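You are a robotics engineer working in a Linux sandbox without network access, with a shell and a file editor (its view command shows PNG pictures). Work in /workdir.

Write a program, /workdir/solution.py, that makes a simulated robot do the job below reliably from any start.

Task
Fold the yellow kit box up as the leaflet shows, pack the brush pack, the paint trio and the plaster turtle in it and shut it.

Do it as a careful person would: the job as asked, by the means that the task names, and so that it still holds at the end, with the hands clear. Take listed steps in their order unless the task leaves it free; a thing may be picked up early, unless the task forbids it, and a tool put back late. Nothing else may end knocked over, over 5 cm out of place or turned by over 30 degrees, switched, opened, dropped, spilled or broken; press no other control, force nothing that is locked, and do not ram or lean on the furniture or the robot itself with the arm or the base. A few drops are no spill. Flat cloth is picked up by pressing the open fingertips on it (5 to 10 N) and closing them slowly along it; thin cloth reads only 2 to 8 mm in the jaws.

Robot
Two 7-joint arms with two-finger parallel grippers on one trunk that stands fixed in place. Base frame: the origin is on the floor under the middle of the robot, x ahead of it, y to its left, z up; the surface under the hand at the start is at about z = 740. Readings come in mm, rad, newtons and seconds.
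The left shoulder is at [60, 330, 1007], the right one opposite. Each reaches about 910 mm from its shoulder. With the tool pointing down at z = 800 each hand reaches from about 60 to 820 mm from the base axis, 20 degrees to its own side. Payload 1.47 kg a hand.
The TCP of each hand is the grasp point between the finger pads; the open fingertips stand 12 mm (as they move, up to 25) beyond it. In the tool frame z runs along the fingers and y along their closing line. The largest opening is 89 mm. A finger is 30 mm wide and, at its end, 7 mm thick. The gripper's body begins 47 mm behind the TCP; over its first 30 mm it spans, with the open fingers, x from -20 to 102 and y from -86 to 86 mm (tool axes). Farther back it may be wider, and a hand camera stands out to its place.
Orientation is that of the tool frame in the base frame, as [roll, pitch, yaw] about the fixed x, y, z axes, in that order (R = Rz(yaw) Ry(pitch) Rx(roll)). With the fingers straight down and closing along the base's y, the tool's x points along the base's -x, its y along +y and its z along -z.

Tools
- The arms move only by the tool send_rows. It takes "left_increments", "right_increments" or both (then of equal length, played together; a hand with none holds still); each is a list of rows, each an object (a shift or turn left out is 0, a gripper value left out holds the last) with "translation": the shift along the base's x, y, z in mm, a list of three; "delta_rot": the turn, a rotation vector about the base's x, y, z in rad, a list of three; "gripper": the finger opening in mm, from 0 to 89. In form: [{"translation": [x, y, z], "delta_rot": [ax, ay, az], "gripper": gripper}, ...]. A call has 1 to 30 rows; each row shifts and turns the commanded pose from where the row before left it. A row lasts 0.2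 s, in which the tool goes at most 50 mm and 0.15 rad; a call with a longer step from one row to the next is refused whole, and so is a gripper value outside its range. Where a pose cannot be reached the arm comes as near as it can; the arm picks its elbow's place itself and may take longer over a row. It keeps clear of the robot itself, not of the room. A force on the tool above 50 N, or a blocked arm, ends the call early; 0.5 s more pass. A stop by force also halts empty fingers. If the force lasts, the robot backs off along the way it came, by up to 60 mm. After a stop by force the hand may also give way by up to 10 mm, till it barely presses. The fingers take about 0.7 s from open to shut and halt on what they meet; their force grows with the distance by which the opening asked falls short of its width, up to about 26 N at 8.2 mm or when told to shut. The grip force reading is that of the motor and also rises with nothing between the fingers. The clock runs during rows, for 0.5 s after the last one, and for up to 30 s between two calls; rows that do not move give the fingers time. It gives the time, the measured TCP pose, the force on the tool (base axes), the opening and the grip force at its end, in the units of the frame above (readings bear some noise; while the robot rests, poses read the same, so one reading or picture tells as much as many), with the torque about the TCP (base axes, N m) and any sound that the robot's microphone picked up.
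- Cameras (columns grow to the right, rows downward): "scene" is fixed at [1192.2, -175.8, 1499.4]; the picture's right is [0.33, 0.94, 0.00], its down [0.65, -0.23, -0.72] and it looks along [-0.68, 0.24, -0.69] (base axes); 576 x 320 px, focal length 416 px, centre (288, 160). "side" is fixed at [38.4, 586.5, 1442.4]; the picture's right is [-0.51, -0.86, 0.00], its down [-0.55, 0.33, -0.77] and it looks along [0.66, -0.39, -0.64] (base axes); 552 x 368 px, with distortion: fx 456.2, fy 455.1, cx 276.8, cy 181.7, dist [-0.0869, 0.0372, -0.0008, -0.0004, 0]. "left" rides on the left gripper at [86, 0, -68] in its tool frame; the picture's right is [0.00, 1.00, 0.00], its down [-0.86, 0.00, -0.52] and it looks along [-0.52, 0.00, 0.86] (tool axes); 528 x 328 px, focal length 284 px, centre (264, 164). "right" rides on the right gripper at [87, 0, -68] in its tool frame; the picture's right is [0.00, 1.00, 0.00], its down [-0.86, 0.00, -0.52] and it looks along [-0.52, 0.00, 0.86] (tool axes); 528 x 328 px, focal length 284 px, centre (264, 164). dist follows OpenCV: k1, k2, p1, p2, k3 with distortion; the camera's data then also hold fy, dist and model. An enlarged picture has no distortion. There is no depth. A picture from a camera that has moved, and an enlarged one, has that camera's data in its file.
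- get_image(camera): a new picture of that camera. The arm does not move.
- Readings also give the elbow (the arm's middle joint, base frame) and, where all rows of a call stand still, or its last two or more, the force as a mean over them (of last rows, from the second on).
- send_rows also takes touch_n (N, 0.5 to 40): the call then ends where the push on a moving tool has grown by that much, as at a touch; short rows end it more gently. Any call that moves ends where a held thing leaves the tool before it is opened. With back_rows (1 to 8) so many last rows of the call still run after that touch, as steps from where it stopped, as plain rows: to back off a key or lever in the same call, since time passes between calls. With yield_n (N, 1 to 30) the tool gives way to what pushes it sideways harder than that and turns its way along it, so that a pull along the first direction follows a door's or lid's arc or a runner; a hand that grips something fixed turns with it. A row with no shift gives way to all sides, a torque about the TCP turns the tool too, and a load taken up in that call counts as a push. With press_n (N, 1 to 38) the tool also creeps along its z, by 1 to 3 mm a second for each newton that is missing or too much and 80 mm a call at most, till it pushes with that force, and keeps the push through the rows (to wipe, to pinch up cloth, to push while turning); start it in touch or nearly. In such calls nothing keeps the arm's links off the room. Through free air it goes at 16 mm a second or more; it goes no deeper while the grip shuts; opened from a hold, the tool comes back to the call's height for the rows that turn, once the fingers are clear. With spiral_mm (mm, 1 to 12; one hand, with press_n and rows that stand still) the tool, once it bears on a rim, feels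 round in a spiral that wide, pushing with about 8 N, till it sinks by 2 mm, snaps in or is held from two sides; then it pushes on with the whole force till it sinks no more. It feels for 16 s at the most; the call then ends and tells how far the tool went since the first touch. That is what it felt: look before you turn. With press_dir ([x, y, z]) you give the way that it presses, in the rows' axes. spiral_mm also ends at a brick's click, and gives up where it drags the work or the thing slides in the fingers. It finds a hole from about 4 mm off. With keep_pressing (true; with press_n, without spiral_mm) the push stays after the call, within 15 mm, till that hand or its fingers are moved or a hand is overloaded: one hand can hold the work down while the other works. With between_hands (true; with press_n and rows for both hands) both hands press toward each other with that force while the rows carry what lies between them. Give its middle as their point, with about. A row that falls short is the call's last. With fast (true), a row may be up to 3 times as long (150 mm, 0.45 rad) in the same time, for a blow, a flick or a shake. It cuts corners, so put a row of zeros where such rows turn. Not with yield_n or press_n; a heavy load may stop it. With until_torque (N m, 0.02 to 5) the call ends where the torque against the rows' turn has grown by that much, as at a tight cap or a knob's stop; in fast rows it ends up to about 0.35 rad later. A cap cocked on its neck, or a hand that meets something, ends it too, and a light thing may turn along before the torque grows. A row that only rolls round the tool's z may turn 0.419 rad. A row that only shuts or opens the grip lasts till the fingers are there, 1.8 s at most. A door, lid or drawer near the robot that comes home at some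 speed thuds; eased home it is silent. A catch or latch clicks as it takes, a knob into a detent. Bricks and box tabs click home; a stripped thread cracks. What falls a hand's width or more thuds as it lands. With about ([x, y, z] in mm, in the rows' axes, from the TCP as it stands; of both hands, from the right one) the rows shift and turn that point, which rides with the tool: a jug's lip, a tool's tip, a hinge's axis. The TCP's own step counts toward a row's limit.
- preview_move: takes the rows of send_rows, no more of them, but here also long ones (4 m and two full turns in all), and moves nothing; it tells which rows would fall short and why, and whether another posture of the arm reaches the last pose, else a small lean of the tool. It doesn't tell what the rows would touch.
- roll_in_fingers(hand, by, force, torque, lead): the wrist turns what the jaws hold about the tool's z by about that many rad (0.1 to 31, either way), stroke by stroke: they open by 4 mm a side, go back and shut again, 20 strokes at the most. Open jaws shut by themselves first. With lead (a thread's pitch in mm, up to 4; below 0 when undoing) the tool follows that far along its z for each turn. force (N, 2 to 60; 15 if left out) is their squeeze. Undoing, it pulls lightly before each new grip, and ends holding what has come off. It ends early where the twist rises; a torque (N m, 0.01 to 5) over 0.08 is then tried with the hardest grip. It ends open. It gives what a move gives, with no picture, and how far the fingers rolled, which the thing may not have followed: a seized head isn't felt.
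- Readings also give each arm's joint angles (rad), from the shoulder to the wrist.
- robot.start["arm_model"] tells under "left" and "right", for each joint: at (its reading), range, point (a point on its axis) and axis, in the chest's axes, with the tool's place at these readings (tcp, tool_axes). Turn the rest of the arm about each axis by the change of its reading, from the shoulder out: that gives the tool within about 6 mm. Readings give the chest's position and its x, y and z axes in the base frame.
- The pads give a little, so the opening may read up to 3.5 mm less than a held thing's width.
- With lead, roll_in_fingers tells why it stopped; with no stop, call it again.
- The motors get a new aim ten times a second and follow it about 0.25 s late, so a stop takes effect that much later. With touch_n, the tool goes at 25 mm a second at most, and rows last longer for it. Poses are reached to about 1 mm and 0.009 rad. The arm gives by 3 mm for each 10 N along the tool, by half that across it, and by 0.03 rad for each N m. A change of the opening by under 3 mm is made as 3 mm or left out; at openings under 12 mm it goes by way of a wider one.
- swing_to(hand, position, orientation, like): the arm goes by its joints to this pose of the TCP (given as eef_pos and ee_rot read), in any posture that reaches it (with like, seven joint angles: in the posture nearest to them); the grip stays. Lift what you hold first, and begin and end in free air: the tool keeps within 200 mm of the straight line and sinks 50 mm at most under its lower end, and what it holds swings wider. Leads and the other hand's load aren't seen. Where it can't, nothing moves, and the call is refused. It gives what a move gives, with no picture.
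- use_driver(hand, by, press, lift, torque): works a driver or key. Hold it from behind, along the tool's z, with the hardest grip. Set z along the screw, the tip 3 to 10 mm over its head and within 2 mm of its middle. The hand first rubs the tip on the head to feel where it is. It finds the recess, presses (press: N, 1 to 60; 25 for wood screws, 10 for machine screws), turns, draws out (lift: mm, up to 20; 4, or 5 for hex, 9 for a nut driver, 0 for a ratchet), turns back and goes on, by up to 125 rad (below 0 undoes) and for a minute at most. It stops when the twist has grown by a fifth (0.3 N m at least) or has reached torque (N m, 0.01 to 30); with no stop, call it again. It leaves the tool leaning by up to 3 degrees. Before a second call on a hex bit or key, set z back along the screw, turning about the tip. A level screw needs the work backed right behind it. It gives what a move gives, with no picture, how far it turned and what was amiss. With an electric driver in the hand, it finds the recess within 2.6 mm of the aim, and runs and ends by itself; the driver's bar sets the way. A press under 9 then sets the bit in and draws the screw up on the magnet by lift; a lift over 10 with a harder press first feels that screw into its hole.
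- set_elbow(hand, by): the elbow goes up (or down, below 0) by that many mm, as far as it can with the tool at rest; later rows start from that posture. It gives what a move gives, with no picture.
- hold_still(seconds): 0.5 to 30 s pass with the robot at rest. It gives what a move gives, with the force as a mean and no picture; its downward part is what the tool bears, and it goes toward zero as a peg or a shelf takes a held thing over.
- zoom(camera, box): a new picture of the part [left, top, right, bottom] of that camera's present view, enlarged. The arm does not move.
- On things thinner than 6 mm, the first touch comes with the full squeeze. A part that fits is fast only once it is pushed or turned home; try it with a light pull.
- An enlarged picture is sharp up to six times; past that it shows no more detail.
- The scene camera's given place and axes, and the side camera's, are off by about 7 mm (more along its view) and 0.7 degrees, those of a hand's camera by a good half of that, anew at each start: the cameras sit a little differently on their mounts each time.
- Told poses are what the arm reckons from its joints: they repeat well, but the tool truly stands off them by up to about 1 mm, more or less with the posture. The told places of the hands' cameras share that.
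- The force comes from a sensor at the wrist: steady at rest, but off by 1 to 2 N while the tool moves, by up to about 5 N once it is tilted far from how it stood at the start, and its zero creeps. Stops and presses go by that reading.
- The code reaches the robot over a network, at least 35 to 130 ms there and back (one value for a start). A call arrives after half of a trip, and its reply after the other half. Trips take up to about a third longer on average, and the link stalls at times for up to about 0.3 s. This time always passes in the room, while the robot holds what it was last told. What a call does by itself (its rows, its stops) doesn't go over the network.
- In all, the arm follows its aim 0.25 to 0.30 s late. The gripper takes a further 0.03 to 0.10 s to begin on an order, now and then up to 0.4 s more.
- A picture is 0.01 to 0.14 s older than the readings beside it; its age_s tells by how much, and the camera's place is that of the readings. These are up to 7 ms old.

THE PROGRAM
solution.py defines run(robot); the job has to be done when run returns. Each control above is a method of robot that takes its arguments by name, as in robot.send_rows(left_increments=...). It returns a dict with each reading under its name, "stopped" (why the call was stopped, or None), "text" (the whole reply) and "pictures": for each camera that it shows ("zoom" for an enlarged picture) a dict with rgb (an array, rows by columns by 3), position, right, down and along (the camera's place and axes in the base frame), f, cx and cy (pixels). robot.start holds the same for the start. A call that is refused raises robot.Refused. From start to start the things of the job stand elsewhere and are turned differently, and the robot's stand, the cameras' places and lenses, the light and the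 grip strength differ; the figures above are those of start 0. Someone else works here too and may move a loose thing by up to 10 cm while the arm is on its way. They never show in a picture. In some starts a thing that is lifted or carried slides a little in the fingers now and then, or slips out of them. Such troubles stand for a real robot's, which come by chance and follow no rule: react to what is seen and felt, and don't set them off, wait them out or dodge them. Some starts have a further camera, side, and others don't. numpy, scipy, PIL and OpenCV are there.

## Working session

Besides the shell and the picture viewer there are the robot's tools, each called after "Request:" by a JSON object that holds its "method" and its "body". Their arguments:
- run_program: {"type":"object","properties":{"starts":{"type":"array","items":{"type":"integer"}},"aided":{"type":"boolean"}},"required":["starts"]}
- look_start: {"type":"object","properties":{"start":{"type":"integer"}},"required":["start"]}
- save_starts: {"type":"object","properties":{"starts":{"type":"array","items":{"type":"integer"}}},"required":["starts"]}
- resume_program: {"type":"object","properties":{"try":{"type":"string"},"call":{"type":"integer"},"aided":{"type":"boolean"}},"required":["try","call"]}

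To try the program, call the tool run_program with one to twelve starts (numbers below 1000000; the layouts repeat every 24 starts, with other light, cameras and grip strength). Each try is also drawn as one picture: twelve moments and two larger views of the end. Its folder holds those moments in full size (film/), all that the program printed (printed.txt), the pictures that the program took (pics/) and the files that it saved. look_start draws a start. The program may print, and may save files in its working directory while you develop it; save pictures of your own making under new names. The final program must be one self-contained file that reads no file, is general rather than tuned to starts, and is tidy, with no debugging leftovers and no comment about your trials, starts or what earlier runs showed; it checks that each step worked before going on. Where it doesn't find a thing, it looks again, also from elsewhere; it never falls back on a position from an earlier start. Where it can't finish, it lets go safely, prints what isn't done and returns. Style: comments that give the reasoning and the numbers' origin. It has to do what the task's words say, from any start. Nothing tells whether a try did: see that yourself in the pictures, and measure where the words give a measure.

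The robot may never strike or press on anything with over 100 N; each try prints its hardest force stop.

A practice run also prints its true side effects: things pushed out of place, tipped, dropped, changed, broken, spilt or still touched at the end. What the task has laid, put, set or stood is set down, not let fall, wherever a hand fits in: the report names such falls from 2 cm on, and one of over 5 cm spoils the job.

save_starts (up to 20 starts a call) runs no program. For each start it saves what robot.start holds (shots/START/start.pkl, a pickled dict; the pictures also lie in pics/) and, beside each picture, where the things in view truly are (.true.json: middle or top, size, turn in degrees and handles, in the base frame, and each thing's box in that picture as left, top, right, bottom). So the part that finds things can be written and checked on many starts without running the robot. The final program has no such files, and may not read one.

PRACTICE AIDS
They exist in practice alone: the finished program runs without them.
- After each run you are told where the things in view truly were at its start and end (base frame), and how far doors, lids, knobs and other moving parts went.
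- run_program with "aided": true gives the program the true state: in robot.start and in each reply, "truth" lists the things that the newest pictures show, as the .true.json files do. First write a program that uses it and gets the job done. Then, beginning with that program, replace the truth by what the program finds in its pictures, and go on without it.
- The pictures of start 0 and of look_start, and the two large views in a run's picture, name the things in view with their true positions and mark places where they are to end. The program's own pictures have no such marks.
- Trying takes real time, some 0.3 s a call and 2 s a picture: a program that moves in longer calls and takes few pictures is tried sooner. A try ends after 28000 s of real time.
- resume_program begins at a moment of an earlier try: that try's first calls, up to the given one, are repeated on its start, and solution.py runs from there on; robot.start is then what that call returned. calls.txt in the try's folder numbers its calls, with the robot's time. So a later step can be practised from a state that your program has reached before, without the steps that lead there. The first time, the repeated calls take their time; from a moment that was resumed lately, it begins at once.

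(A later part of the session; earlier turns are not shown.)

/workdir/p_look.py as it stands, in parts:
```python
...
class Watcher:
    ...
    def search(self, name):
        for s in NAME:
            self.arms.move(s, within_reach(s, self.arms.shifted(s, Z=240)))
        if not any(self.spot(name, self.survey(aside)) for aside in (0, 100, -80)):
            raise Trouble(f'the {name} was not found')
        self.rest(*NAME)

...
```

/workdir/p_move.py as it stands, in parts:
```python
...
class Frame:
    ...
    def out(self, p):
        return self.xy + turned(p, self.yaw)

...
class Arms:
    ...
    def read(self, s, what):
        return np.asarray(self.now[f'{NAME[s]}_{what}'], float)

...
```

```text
truly, at the end (base frame, mm): yellow kit box middle [487.0, 1.0, 741.0], turned 91.0 degrees; brush pack middle [512.0, 18.0, 750.0], turned -89.0 degrees; yellow kit box inside top [483.0, 1.0, 742.0], turned 91.0 degrees; paint trio middle [478.0, -56.0, 751.0], turned 174.0 degrees; plaster turtle middle [464.0, 16.0, 751.0], turned 177.0 degrees; yellow kit box right wall top middle [486.0, 90.0, 797.0], turned to 95.2 degrees (shut 90.0, open 0.0); yellow kit box left wall top middle [488.0, -87.0, 797.0], turned to 95.4 degrees (shut 90.0, open 0.0); yellow kit box right outer wall middle [486.0, 92.0, 769.0], turned to 89.6 degrees (shut 90.0, open 0.0); yellow kit box right back ear middle [457.0, 90.0, 767.0], turned to 89.5 degrees (shut 90.0, open 0.0); yellow kit box left back ear middle [459.0, -88.0, 767.0], turned to 89.5 degrees (shut 90.0, open 0.0); yellow kit box left outer wall middle [488.0, -90.0, 769.0], turned to 89.6 degrees (shut 90.0, open 0.0); yellow kit box right inner wall middle [486.0, 88.0, 769.0], turned to 84.9 degrees (shut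 90.0, open 0.0); yellow kit box right lid wing middle [487.0, 83.0, 774.0], turned to 90.7 degrees (shut 90.0, open 0.0); yellow kit box left inner wall middle [488.0, -85.0, 769.0], turned to 84.3 degrees (shut 90.0, open 0.0); yellow kit box left lid wing middle [488.0, -81.0, 774.0], turned to 92.0 degrees (shut 90.0, open 0.0); yellow kit box right front ear middle [516.0, 90.0, 768.0], turned to 89.5 degrees (shut 90.0, open 0.0)
truly, parts that move: yellow kit box right front ear turns from 90 (shut) to 0 (open) degrees: -0 at the start, -32.1 to 160.6 on the way, 89.5 at the end; yellow kit box front wall turns from 90 (shut) to 0 (open) degrees: 0 at the start, 0 to 154.4 on the way, 89.1 at the end; yellow kit box right outer wall turns from 90 (shut) to 0 (open) degrees: -0 at the start, -0.2 to 90.5 on the way, 89.6 at the end; yellow kit box right wall top turns from 90 (shut) to 0 (open) degrees: 0 at the start, -0.7 to 100.1 on the way, 95.2 at the end; yellow kit box right inner wall turns from 90 (shut) to 0 (open) degrees: 0 at the start, 0 to 104.4 on the way, 84.9 at the end; yellow kit box left front ear turns from 90 (shut) to 0 (open) degrees: -0 at the start, -32.2 to 156.5 on the way, 89.5 at the end; yellow kit box right back ear turns from 90 (shut) to 0 (open) degrees: 0 at the start, -40.8 to 156.9 on the way, 89.5 at the end; yellow kit box back wall turns from 90 (shut) to 0 (open) degrees: -0 at the start, -0.4 to 155.9 on the way, 91.4 at the end
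DONE t 761.7

start 127: the program ran to its end; ended at 721 s after 405 calls; force stops 0; side effects: none; picture: runs/069_start127/film.png
truly, at the start (base frame, mm): yellow kit box middle [548.0, 30.0, 741.0], turned -126.0 degrees; brush pack middle [501.0, -236.0, 748.0], turned 145.0 degrees; yellow kit box inside top [551.0, 28.0, 742.0], turned -126.0 degrees; paint trio middle [691.0, -254.0, 749.0], turned 29.0 degrees; plaster turtle middle [553.0, 285.0, 749.0], turned 145.0 degrees; yellow kit box left front ear middle [549.0, 166.0, 741.0], turned to -0.0 degrees (shut 90.0, open 0.0); yellow kit box front wall middle [483.0, 77.0, 741.0], turned to 0.0 degrees (shut 90.0, open 0.0); yellow kit box right inner wall middle [444.0, -115.0, 741.0], turned to 0.0 degrees (shut 90.0, open 0.0); yellow kit box left outer wall middle [617.0, 127.0, 741.0], turned to -0.0 degrees (shut 90.0, open 0.0); yellow kit box right back ear middle [547.0, -106.0, 741.0], turned to 0.0 degrees (shut 90.0, open 0.0); yellow kit box left wall top middle [635.0, 152.0, 741.0], turned to 0.0 degrees (shut 90.0, open 0.0); yellow kit box right wall top middle [461.0, -91.0, 741.0], turned to 0.0 degrees (shut 90.0, open 0.0); yellow kit box left inner wall middle [652.0, 176.0, 741.0], turned to 0.0 degrees (shut 90.0, open 0.0); yellow kit box right lid wing middle [618.0, -147.0, 741.0], turned to 0.0 degrees (shut 90.0, open 0.0); yellow kit box right outer wall middle [479.0, -66.0, 741.0], turned to -0.0 degrees (shut 90.0, open 0.0); yellow kit box left back ear middle [676.0, 75.0, 741.0], turned to 0.0 degrees (shut 90.0, open 0.0)
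truly, at the end (base frame, mm): yellow kit box middle [483.0, 1.0, 741.0], turned 90.0 degrees; brush pack middle [506.0, 18.0, 750.0], turned 90.0 degrees; yellow kit box inside top [479.0, 1.0, 742.0], turned 90.0 degrees; paint trio middle [473.0, -52.0, 751.0], turned -6.0 degrees; plaster turtle middle [461.0, 17.0, 751.0], turned -179.0 degrees; yellow kit box right wall top middle [483.0, 89.0, 797.0], turned to 90.8 degrees (shut 90.0, open 0.0); yellow kit box left wall top middle [482.0, -88.0, 797.0], turned to 87.9 degrees (shut 90.0, open 0.0); yellow kit box right outer wall middle [483.0, 92.0, 769.0], turned to 89.6 degrees (shut 90.0, open 0.0); yellow kit box right back ear middle [455.0, 89.0, 767.0], turned to 89.5 degrees (shut 90.0, open 0.0); yellow kit box left outer wall middle [482.0, -90.0, 769.0], turned to 89.5 degrees (shut 90.0, open 0.0); yellow kit box left back ear middle [454.0, -88.0, 767.0], turned to 89.5 degrees (shut 90.0, open 0.0); yellow kit box right lid wing middle [484.0, 84.0, 774.0], turned to 88.4 degrees (shut 90.0, open 0.0); yellow kit box right inner wall middle [483.0, 87.0, 769.0], turned to 89.4 degrees (shut 90.0, open 0.0); yellow kit box left inner wall middle [482.0, -85.0, 770.0], turned to 91.8 degrees (shut 90.0, open 0.0); yellow kit box left lid wing middle [483.0, -82.0, 774.0], turned to 90.5 degrees (shut 90.0, open 0.0); yellow kit box right front ear middle [513.0, 89.0, 768.0], turned to 89.5 degrees (shut 90.0, open 0.0)
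truly, parts that move: yellow kit box left front ear turns from 90 (shut) to 0 (open) degrees: -0 at the start, -27.6 to 160.8 on the way, 89.5 at the end; yellow kit box front wall turns from 90 (shut) to 0 (open) degrees: 0 at the start, -0.1 to 153.3 on the way, 89.1 at the end; yellow kit box right inner wall turns from 90 (shut) to 0 (open) degrees: 0 at the start, 0 to 99.5 on the way, 89.4 at the end; yellow kit box left outer wall turns from 90 (shut) to 0 (open) degrees: -0 at the start, -0.1 to 90.5 on the way, 89.5 at the end; yellow kit box right back ear turns from 90 (shut) to 0 (open) degrees: 0 at the start, -36.7 to 158.2 on the way, 89.5 at the end; yellow kit box left wall top turns from 90 (shut) to 0 (open) degrees: 0 at the start, -2.1 to 102.3 on the way, 87.9 at the end; yellow kit box right wall top turns from 90 (shut) to 0 (open) degrees: 0 at the start, -1.8 to 100.1 on the way, 90.8 at the end; yellow kit box left inner wall turns from 90 (shut) to 0 (open) degrees: 0 at the start, 0 to 92.4 on the way, 91.8 at the end
DONE t 721.2

start 129: the program ran to its end; ended at 736 s after 410 calls; force stops 0; side effects: none; picture: runs/069_start129/film.png
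truly, at the start (base frame, mm): yellow kit box middle [532.0, -116.0, 741.0], turned -87.0 degrees; brush pack middle [695.0, -331.0, 748.0], turned 130.0 degrees; yellow kit box inside top [536.0, -116.0, 742.0], turned -87.0 degrees; paint trio middle [701.0, -184.0, 751.0], turned -114.0 degrees; plaster turtle middle [614.0, 262.0, 749.0], turned -45.0 degrees; yellow kit box left inner wall middle [523.0, 63.0, 741.0], turned to -0.0 degrees (shut 90.0, open 0.0); yellow kit box left wall top middle [524.0, 33.0, 741.0], turned to -0.0 degrees (shut 90.0, open 0.0); yellow kit box left front ear middle [448.0, -9.0, 741.0], turned to -0.0 degrees (shut 90.0, open 0.0); yellow kit box left outer wall middle [526.0, 3.0, 741.0], turned to -0.0 degrees (shut 90.0, open 0.0); yellow kit box left back ear middle [605.0, -1.0, 741.0], turned to 0.0 degrees (shut 90.0, open 0.0); yellow kit box right front ear middle [460.0, -231.0, 741.0], turned to -0.0 degrees (shut 90.0, open 0.0); yellow kit box front wall middle [453.0, -120.0, 741.0], turned to -0.0 degrees (shut 90.0, open 0.0); yellow kit box right outer wall middle [539.0, -235.0, 741.0], turned to 0.0 degrees (shut 90.0, open 0.0); yellow kit box right wall top middle [540.0, -265.0, 741.0], turned to 0.0 degrees (shut 90.0, open 0.0); yellow kit box right inner wall middle [542.0, -295.0, 741.0], turned to 0.0 degrees (shut 90.0, open 0.0); yellow kit box left lid wing middle [687.0, -4.0, 741.0], turned to 0.0 degrees (shut 90.0, open 0.0)
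truly, at the end (base frame, mm): yellow kit box middle [486.0, 2.0, 741.0], turned 89.0 degrees; brush pack middle [508.0, 17.0, 750.0], turned 90.0 degrees; yellow kit box inside top [482.0, 2.0, 742.0], turned 89.0 degrees; paint trio middle [474.0, -54.0, 751.0], turned 173.0 degrees; plaster turtle middle [466.0, 17.0, 751.0], turned 180.0 degrees; yellow kit box right wall top middle [487.0, 90.0, 797.0], turned to 95.5 degrees (shut 90.0, open 0.0); yellow kit box left wall top middle [485.0, -87.0, 797.0], turned to 95.2 degrees (shut 90.0, open 0.0); yellow kit box right back ear middle [458.0, 90.0, 767.0], turned to 89.5 degrees (shut 90.0, open 0.0); yellow kit box right outer wall middle [487.0, 93.0, 769.0], turned to 89.6 degrees (shut 90.0, open 0.0); yellow kit box left outer wall middle [485.0, -89.0, 769.0], turned to 89.6 degrees (shut 90.0, open 0.0); yellow kit box left back ear middle [456.0, -87.0, 767.0], turned to 89.5 degrees (shut 90.0, open 0.0); yellow kit box right lid wing middle [487.0, 85.0, 774.0], turned to 88.6 degrees (shut 90.0, open 0.0); yellow kit box right inner wall middle [487.0, 88.0, 769.0], turned to 84.6 degrees (shut 90.0, open 0.0); yellow kit box left inner wall middle [485.0, -85.0, 769.0], turned to 84.4 degrees (shut 90.0, open 0.0); yellow kit box left lid wing middle [486.0, -81.0, 774.0], turned to 90.3 degrees (shut 90.0, open 0.0); yellow kit box right front ear middle [517.0, 90.0, 768.0], turned to 89.5 degrees (shut 90.0, open 0.0)
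truly, parts that move: yellow kit box left inner wall turns from 90 (shut) to 0 (open) degrees: -0 at the start, -0 to 105 on the way, 84.4 at the end; yellow kit box left wall top turns from 90 (shut) to 0 (open) degrees: -0 at the start, -1.5 to 102.3 on the way, 95.2 at the end; yellow kit box left front ear turns from 90 (shut) to 0 (open) degrees: -0 at the start, -30 to 158 on the way, 89.5 at the end; yellow kit box left outer wall turns from 90 (shut) to 0 (open) degrees: -0 at the start, -0.1 to 90.5 on the way, 89.6 at the end; yellow kit box left back ear turns from 90 (shut) to 0 (open) degrees: 0 at the start, -33.4 to 159.5 on the way, 89.5 at the end; yellow kit box right front ear turns from 90 (shut) to 0 (open) degrees: -0 at the start, -30 to 160 on the way, 89.5 at the end; yellow kit box front wall turns from 90 (shut) to 0 (open) degrees: -0 at the start, -0 to 153.9 on the way, 89.1 at the end; yellow kit box right outer wall turns from 90 (shut) to 0 (open) degrees: 0 at the start, -0.3 to 90.5 on the way, 89.6 at the end
DONE t 736.1

start 130: the program ran to its end; ended at 736 s after 409 calls; force stops 0; side effects: none; picture: runs/069_start130/film.png
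truly, at the start (base frame, mm): yellow kit box middle [506.0, -190.0, 741.0], turned -74.0 degrees; brush pack middle [834.0, -331.0, 748.0], turned -36.0 degrees; yellow kit box inside top [510.0, -189.0, 742.0], turned -74.0 degrees; paint trio middle [675.0, -372.0, 749.0], turned 92.0 degrees; plaster turtle middle [628.0, 143.0, 749.0], turned 177.0 degrees; yellow kit box right front ear middle [461.0, -318.0, 741.0], turned to -0.0 degrees (shut 90.0, open 0.0); yellow kit box right outer wall middle [538.0, -304.0, 741.0], turned to -0.0 degrees (shut 90.0, open 0.0); yellow kit box right wall top middle [547.0, -334.0, 741.0], turned to 0.0 degrees (shut 90.0, open 0.0); yellow kit box right inner wall middle [555.0, -362.0, 741.0], turned to 0.0 degrees (shut 90.0, open 0.0); yellow kit box front wall middle [429.0, -212.0, 741.0], turned to 0.0 degrees (shut 90.0, open 0.0); yellow kit box right back ear middle [611.0, -275.0, 741.0], turned to 0.0 degrees (shut 90.0, open 0.0); yellow kit box back wall middle [583.0, -168.0, 741.0], turned to -0.0 degrees (shut 90.0, open 0.0); yellow kit box left inner wall middle [457.0, -18.0, 741.0], turned to 0.0 degrees (shut 90.0, open 0.0); yellow kit box right lid wing middle [688.0, -245.0, 741.0], turned to 0.0 degrees (shut 90.0, open 0.0); yellow kit box left wall top middle [465.0, -46.0, 741.0], turned to 0.0 degrees (shut 90.0, open 0.0); yellow kit box left front ear middle [400.0, -105.0, 741.0], turned to -0.0 degrees (shut 90.0, open 0.0)
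truly, at the end (base frame, mm): yellow kit box middle [492.0, -3.0, 741.0], turned 90.0 degrees; brush pack middle [514.0, 15.0, 750.0], turned -90.0 degrees; yellow kit box inside top [488.0, -3.0, 742.0], turned 90.0 degrees; paint trio middle [480.0, -61.0, 751.0], turned 174.0 degrees; plaster turtle middle [469.0, 12.0, 751.0], turned 179.0 degrees; yellow kit box left wall top middle [491.0, -91.0, 797.0], turned to 95.3 degrees (shut 90.0, open 0.0); yellow kit box right wall top middle [492.0, 86.0, 797.0], turned to 95.4 degrees (shut 90.0, open 0.0); yellow kit box left back ear middle [463.0, -91.0, 767.0], turned to 89.5 degrees (shut 90.0, open 0.0); yellow kit box left outer wall middle [491.0, -94.0, 769.0], turned to 89.6 degrees (shut 90.0, open 0.0); yellow kit box right back ear middle [463.0, 86.0, 767.0], turned to 89.5 degrees (shut 90.0, open 0.0); yellow kit box right outer wall middle [492.0, 88.0, 769.0], turned to 89.6 degrees (shut 90.0, open 0.0); yellow kit box left lid wing middle [492.0, -86.0, 774.0], turned to 88.5 degrees (shut 90.0, open 0.0); yellow kit box left inner wall middle [491.0, -89.0, 769.0], turned to 84.4 degrees (shut 90.0, open 0.0); yellow kit box right inner wall middle [492.0, 84.0, 769.0], turned to 84.7 degrees (shut 90.0, open 0.0); yellow kit box right lid wing middle [493.0, 80.0, 774.0], turned to 89.3 degrees (shut 90.0, open 0.0); yellow kit box left front ear middle [521.0, -91.0, 768.0], turned to 89.5 degrees (shut 90.0, open 0.0)
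truly, parts that move: yellow kit box right front ear turns from 90 (shut) to 0 (open) degrees: -0 at the start, -30 to 160.9 on the way, 89.5 at the end; yellow kit box right outer wall turns from 90 (shut) to 0 (open) degrees: -0 at the start, -0.9 to 90.5 on the way, 89.6 at the end; yellow kit box right wall top turns from 90 (shut) to 0 (open) degrees: 0 at the start, -3 to 102 on the way, 95.4 at the end; yellow kit box right inner wall turns from 90 (shut) to 0 (open) degrees: 0 at the start, 0 to 105.8 on the way, 84.7 at the end; yellow kit box front wall turns from 90 (shut) to 0 (open) degrees: 0 at the start, 0 to 153.9 on the way, 89.1 at the end; yellow kit box right back ear turns from 90 (shut) to 0 (open) degrees: 0 at the start, -39.8 to 159.3 on the way, 89.5 at the end; yellow kit box back wall turns from 90 (shut) to 0 (open) degrees: -0 at the start, -0.1 to 155.8 on the way, 91.4 at the end; yellow kit box left inner wall turns from 90 (shut) to 0 (open) degrees: 0 at the start, 0 to 105.2 on the way, 84.4 at the end
DONE t 736.5

start 163: the program ran to its end; ended at 666 s after 367 calls; force stops 0; side effects: none; picture: runs/069_start163/film.png
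truly, at the start (base frame, mm): yellow kit box middle [578.0, -49.0, 741.0], turned 65.0 degrees; brush pack middle [733.0, -272.0, 748.0], turned -142.0 degrees; yellow kit box inside top [574.0, -47.0, 742.0], turned 65.0 degrees; paint trio middle [587.0, -420.0, 749.0], turned 29.0 degrees; plaster turtle middle [469.0, 231.0, 749.0], turned 105.0 degrees; yellow kit box right lid wing middle [475.0, 112.0, 741.0], turned to 0.0 degrees (shut 90.0, open 0.0); yellow kit box lid middle [433.0, 17.0, 741.0], turned to -0.0 degrees (shut 90.0, open 0.0); yellow kit box tuck flap middle [364.0, 49.0, 741.0], turned to -0.0 degrees (shut 90.0, open 0.0); yellow kit box right back ear middle [553.0, 85.0, 741.0], turned to 0.0 degrees (shut 90.0, open 0.0); yellow kit box back wall middle [505.0, -16.0, 741.0], turned to -0.0 degrees (shut 90.0, open 0.0); yellow kit box right outer wall middle [627.0, 59.0, 741.0], turned to -0.0 degrees (shut 90.0, open 0.0); yellow kit box left lid wing middle [389.0, -76.0, 741.0], turned to 0.0 degrees (shut 90.0, open 0.0); yellow kit box right wall top middle [640.0, 87.0, 741.0], turned to 0.0 degrees (shut 90.0, open 0.0); yellow kit box right inner wall middle [652.0, 114.0, 741.0], turned to 0.0 degrees (shut 90.0, open 0.0); yellow kit box left back ear middle [460.0, -117.0, 741.0], turned to 0.0 degrees (shut 90.0, open 0.0); yellow kit box right front ear middle [695.0, 19.0, 741.0], turned to -0.0 degrees (shut 90.0, open 0.0)
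truly, at the end (base frame, mm): yellow kit box middle [490.0, 1.0, 741.0], turned 90.0 degrees; brush pack middle [515.0, 17.0, 750.0], turned 90.0 degrees; yellow kit box inside top [486.0, 1.0, 742.0], turned 90.0 degrees; paint trio middle [480.0, -54.0, 751.0], turned -7.0 degrees; plaster turtle middle [468.0, 17.0, 751.0], turned 179.0 degrees; yellow kit box right wall top middle [490.0, 90.0, 797.0], turned to 90.7 degrees (shut 90.0, open 0.0); yellow kit box left wall top middle [490.0, -88.0, 797.0], turned to 91.0 degrees (shut 90.0, open 0.0); yellow kit box right back ear middle [462.0, 90.0, 767.0], turned to 89.5 degrees (shut 90.0, open 0.0); yellow kit box right outer wall middle [490.0, 92.0, 769.0], turned to 89.5 degrees (shut 90.0, open 0.0); yellow kit box left back ear middle [461.0, -88.0, 767.0], turned to 89.5 degrees (shut 90.0, open 0.0); yellow kit box left outer wall middle [490.0, -90.0, 769.0], turned to 89.5 degrees (shut 90.0, open 0.0); yellow kit box right inner wall middle [490.0, 87.0, 769.0], turned to 89.5 degrees (shut 90.0, open 0.0); yellow kit box right lid wing middle [491.0, 82.0, 774.0], turned to 92.3 degrees (shut 90.0, open 0.0); yellow kit box left inner wall middle [490.0, -85.0, 769.0], turned to 88.7 degrees (shut 90.0, open 0.0); yellow kit box left lid wing middle [490.0, -81.0, 774.0], turned to 90.6 degrees (shut 90.0, open 0.0); yellow kit box right front ear middle [520.0, 89.0, 768.0], turned to 89.5 degrees (shut 90.0, open 0.0)
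truly, parts that move: yellow kit box right lid wing turns from 90 (shut) to 0 (open) degrees: 0 at the start, -0.2 to 162 on the way, 92.3 at the end; yellow kit box lid turns from 90 (shut) to 0 (open) degrees: -0 at the start, -3.3 to 91 on the way, 91 at the end; yellow kit box tuck flap turns from 90 (shut) to 0 (open) degrees: -0 at the start, -27.9 to 133.3 on the way, 88.6 at the end; yellow kit box right back ear turns from 90 (shut) to 0 (open) degrees: 0 at the start, -39 to 162.5 on the way, 89.5 at the end; yellow kit box back wall turns from 90 (shut) to 0 (open) degrees: -0 at the start, -0.1 to 155.6 on the way, 91.4 at the end; yellow kit box right outer wall turns from 90 (shut) to 0 (open) degrees: -0 at the start, -0.1 to 90.6 on the way, 89.5 at the end; yellow kit box left lid wing turns from 90 (shut) to 0 (open) degrees: 0 at the start, -4.3 to 159.5 on the way, 90.6 at the end; yellow kit box right wall top turns from 90 (shut) to 0 (open) degrees: 0 at the start, -1.8 to 100.6 on the way, 90.7 at the end
DONE t 665.5
```

```bash
cd /workdir; grep -c "TROUBLE" runs/069_*/notes.txt | tr '\n' ' '; echo; python3 - <<'E'
import glob,re
for d in sorted(glob.glob('runs/069_*')+glob.glob('runs/067_start13[2-5]')):
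    L=open(d+'/notes.txt').read().split('\n'); out=[]
    for i,l in enumerate(L):
        if ' locked ' in l:
            k=[x for x in L[:i] if ' palm ' in x]; n=0
            j=i-1
            while ' rolled ' not in L[j]: n+=' palm ' in L[j]; j-=1
            p=k[-1].split('|')[0].split(); ti=lambda s:'/'.join(re.findall(r'[LR][ti]=(-?\d+)',s))
            f=re.search(r'\[(.*?)\]',k[-1]).group(1).split()[2]
            out.append(f"n{n} g{p[4]} F{f} {ti(k[-1])}->{ti(l)} c{l.count('click')}")
    m=[max(eval(x)) for x in re.findall(r'merit=(\[.*?\])','\n'.join(L))]
    e=[max(abs(float(v)) for v in x.split()[:2]) for x in re.findall(r'ERR\[(.*?)\]','\n'.join(L))]
    pry=sum(' at edge ' in l for l in L)
    print(d[-3:],' ; '.join(out),'| minmerit',min(m),'maxerr',max(e),'pries',pry,'slips',sum('held thing' in l for l in L))
E
```

```text
runs/069_start120/notes.txt:0 runs/069_start121/notes.txt:0 runs/069_start122/notes.txt:0 runs/069_start123/notes.txt:0 runs/069_start125/notes.txt:0 runs/069_start126/notes.txt:0 runs/069_start127/notes.txt:0 runs/069_start129/notes.txt:0 runs/069_start130/notes.txt:0 runs/069_start163/notes.txt:0 
132 n3 g0 F26.5 90/91->95/84 c2 ; n3 g0 F18.8 91/90->92/89 c2 | minmerit 89 maxerr 2.1 pries 3 slips 0
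133 n3 g0 F31.6 90/90->96/84 c2 ; n3 g0 F24.9 88/92->96/84 c2 | minmerit 90 maxerr 2.0 pries 3 slips 0
134 n3 g0 F25. 91/89->95/86 c2 ; n3 g0 F33.3 92/89->96/84 c2 | minmerit 84 maxerr 2.9 pries 3 slips 1
135 n3 g0 F23.2 91/90->93/88 c2 ; n3 g0 F13.9 89/92->89/90 c2 | minmerit 93 maxerr 2.8 pries 3 slips 1
120 n3 g0 F31.1 91/89->96/84 c2 ; n3 g0 F15.5 90/90->90/90 c2 | minmerit 88 maxerr 2.0 pries 3 slips 0
121 n3 g0 F29.6 89/91->96/84 c2 ; n3 g0 F18.7 90/91->90/90 c2 | minmerit 88 maxerr 1.8 pries 3 slips 3
122 n3 g0 F27. 91/90->96/84 c2 ; n3 g0 F14.7 89/91->90/91 c2 | minmerit 88 maxerr 2.1 pries 3 slips 0
123 n3 g0 F32.3 89/91->95/84 c2 ; n3 g0 F32.9 90/90->96/84 c2 | minmerit 88 maxerr 2.7 pries 3 slips 1
125 n3 g0 F29.6 90/90->96/84 c2 ; n3 g0 F16.5 89/91->89/91 c2 | minmerit 85 maxerr 1.9 pries 3 slips 0
126 n3 g0 F27.4 91/89->95/85 c2 ; n3 g0 F31.4 92/89->96/84 c2 | minmerit 85 maxerr 2.6 pries 3 slips 0
127 n3 g0 F12.1 90/90->90/89 c2 ; n2 g0 F5.3 88/92->88/92 c2 | minmerit 91 maxerr 1.9 pries 3 slips 0
129 n3 g0 F31.3 92/89->96/84 c2 ; n3 g0 F29.3 89/91->96/85 c2 | minmerit 81 maxerr 1.8 pries 3 slips 0
130 n4 g12 F12.4 96/84->96/84 c2 ; n3 g0 F33.3 90/91->96/84 c2 | minmerit 84 maxerr 2.4 pries 3 slips 0
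163 n3 g0 F22.2 89/91->90/89 c2 ; n3 g0 F21.3 91/90->91/89 c2 | minmerit 80 maxerr 1.8 pries 3 slips 2
```

```bash
cd /workdir && cat final.sh && cat b.sh && wc -l p_*.py | tail -20 && ls
```

```text
#!/bin/bash
# the finished program: the parts without their notes
cd /workdir; cat p_move.py p_see.py p_look.py p_fold.py p_pack.py p_run.py | grep -v '^ *self\.note(' > solution.py; python3 -m py_compile solution.py; python3 -m pyflakes solution.py 2>/dev/null; wc solution.py
#!/bin/bash
# b.sh FIRST LAST [run dir to resume from]
cd /workdir; cat p_move.py p_see.py p_look.py p_fold.py p_pack.py p_run.py dev.py > solution.py
python3 - "$@" <<'P'
import sys,pickle,glob
f,l=int(sys.argv[1]),int(sys.argv[2]); st,c=None,0
if f:
    d=glob.glob(f'runs/{sys.argv[3]}*')[0]; c,st=pickle.load(open(d+'/states.pkl','rb'))[f]; print('resume',d,'call',c)
open('solution.py','a').write(f'FIRST,LAST,STATE,CALL0={f},{l},{st!r},{c}\n')
P
python3 -m py_compile solution.py
   545 p_fold_c13.py
   374 p_fold_c8.py
   186 p_fold_old.py
   185 p_look.py
   160 p_look_c11.py
   174 p_look_c12.py
   184 p_look_c13.py
   229 p_move.py
   173 p_move_c12.py
   262 p_pack.py
   197 p_pack_c11.py
   197 p_pack_c12.py
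   262 p_pack_c13.py
    34 p_pack_c8.py
    61 p_run.py
    69 p_run_c11.py
    69 p_run_c12.py
   287 p_see.py
   261 p_see_c12.py
  5745 total
__pycache__
b.sh
dev.py
dev_c8.py
e1.py
e10.py
e11.py
e12.py
e13.py
e14.py
e15.py
e16.py
e17.py
e18.py
e19.py
e2.py
e20.py
e21.py
e22.py
e23.py
e24.py
e25.py
e26.py
e27.py
e3.py
e4.py
e5.py
e6.py
e7.py
e8.py
e9.py
film.py
final.sh
lay.py
lib.py
lk.py
log.json
lr.py
lsim.py
lsim_old.py
mk.sh
mv.py
ortho.py
p_fold.py
p_fold_c10.py
p_fold_c11.py
p_fold_c12.py
p_fold_c13.py
p_fold_c8.py
p_fold_old.py
p_look.py
p_look_c11.py
p_look_c12.py
p_look_c13.py
p_move.py
p_move_c12.py
p_pack.py
p_pack_c11.py
p_pack_c12.py
p_pack_c13.py
p_pack_c8.py
p_run.py
p_run_c11.py
p_run_c12.py
p_see.py
p_see_c12.py
pics
pp.sh
runs
sheet.py
shots
solution.py
st.py
start0
sub.py
t1.py
t2.py
t3.py
t4.py
t5.py
tl.py
v
vf.py
vt.py
vt1.py
vt2.py
vt3.py
vt4.py
vv.py
x.sh
```

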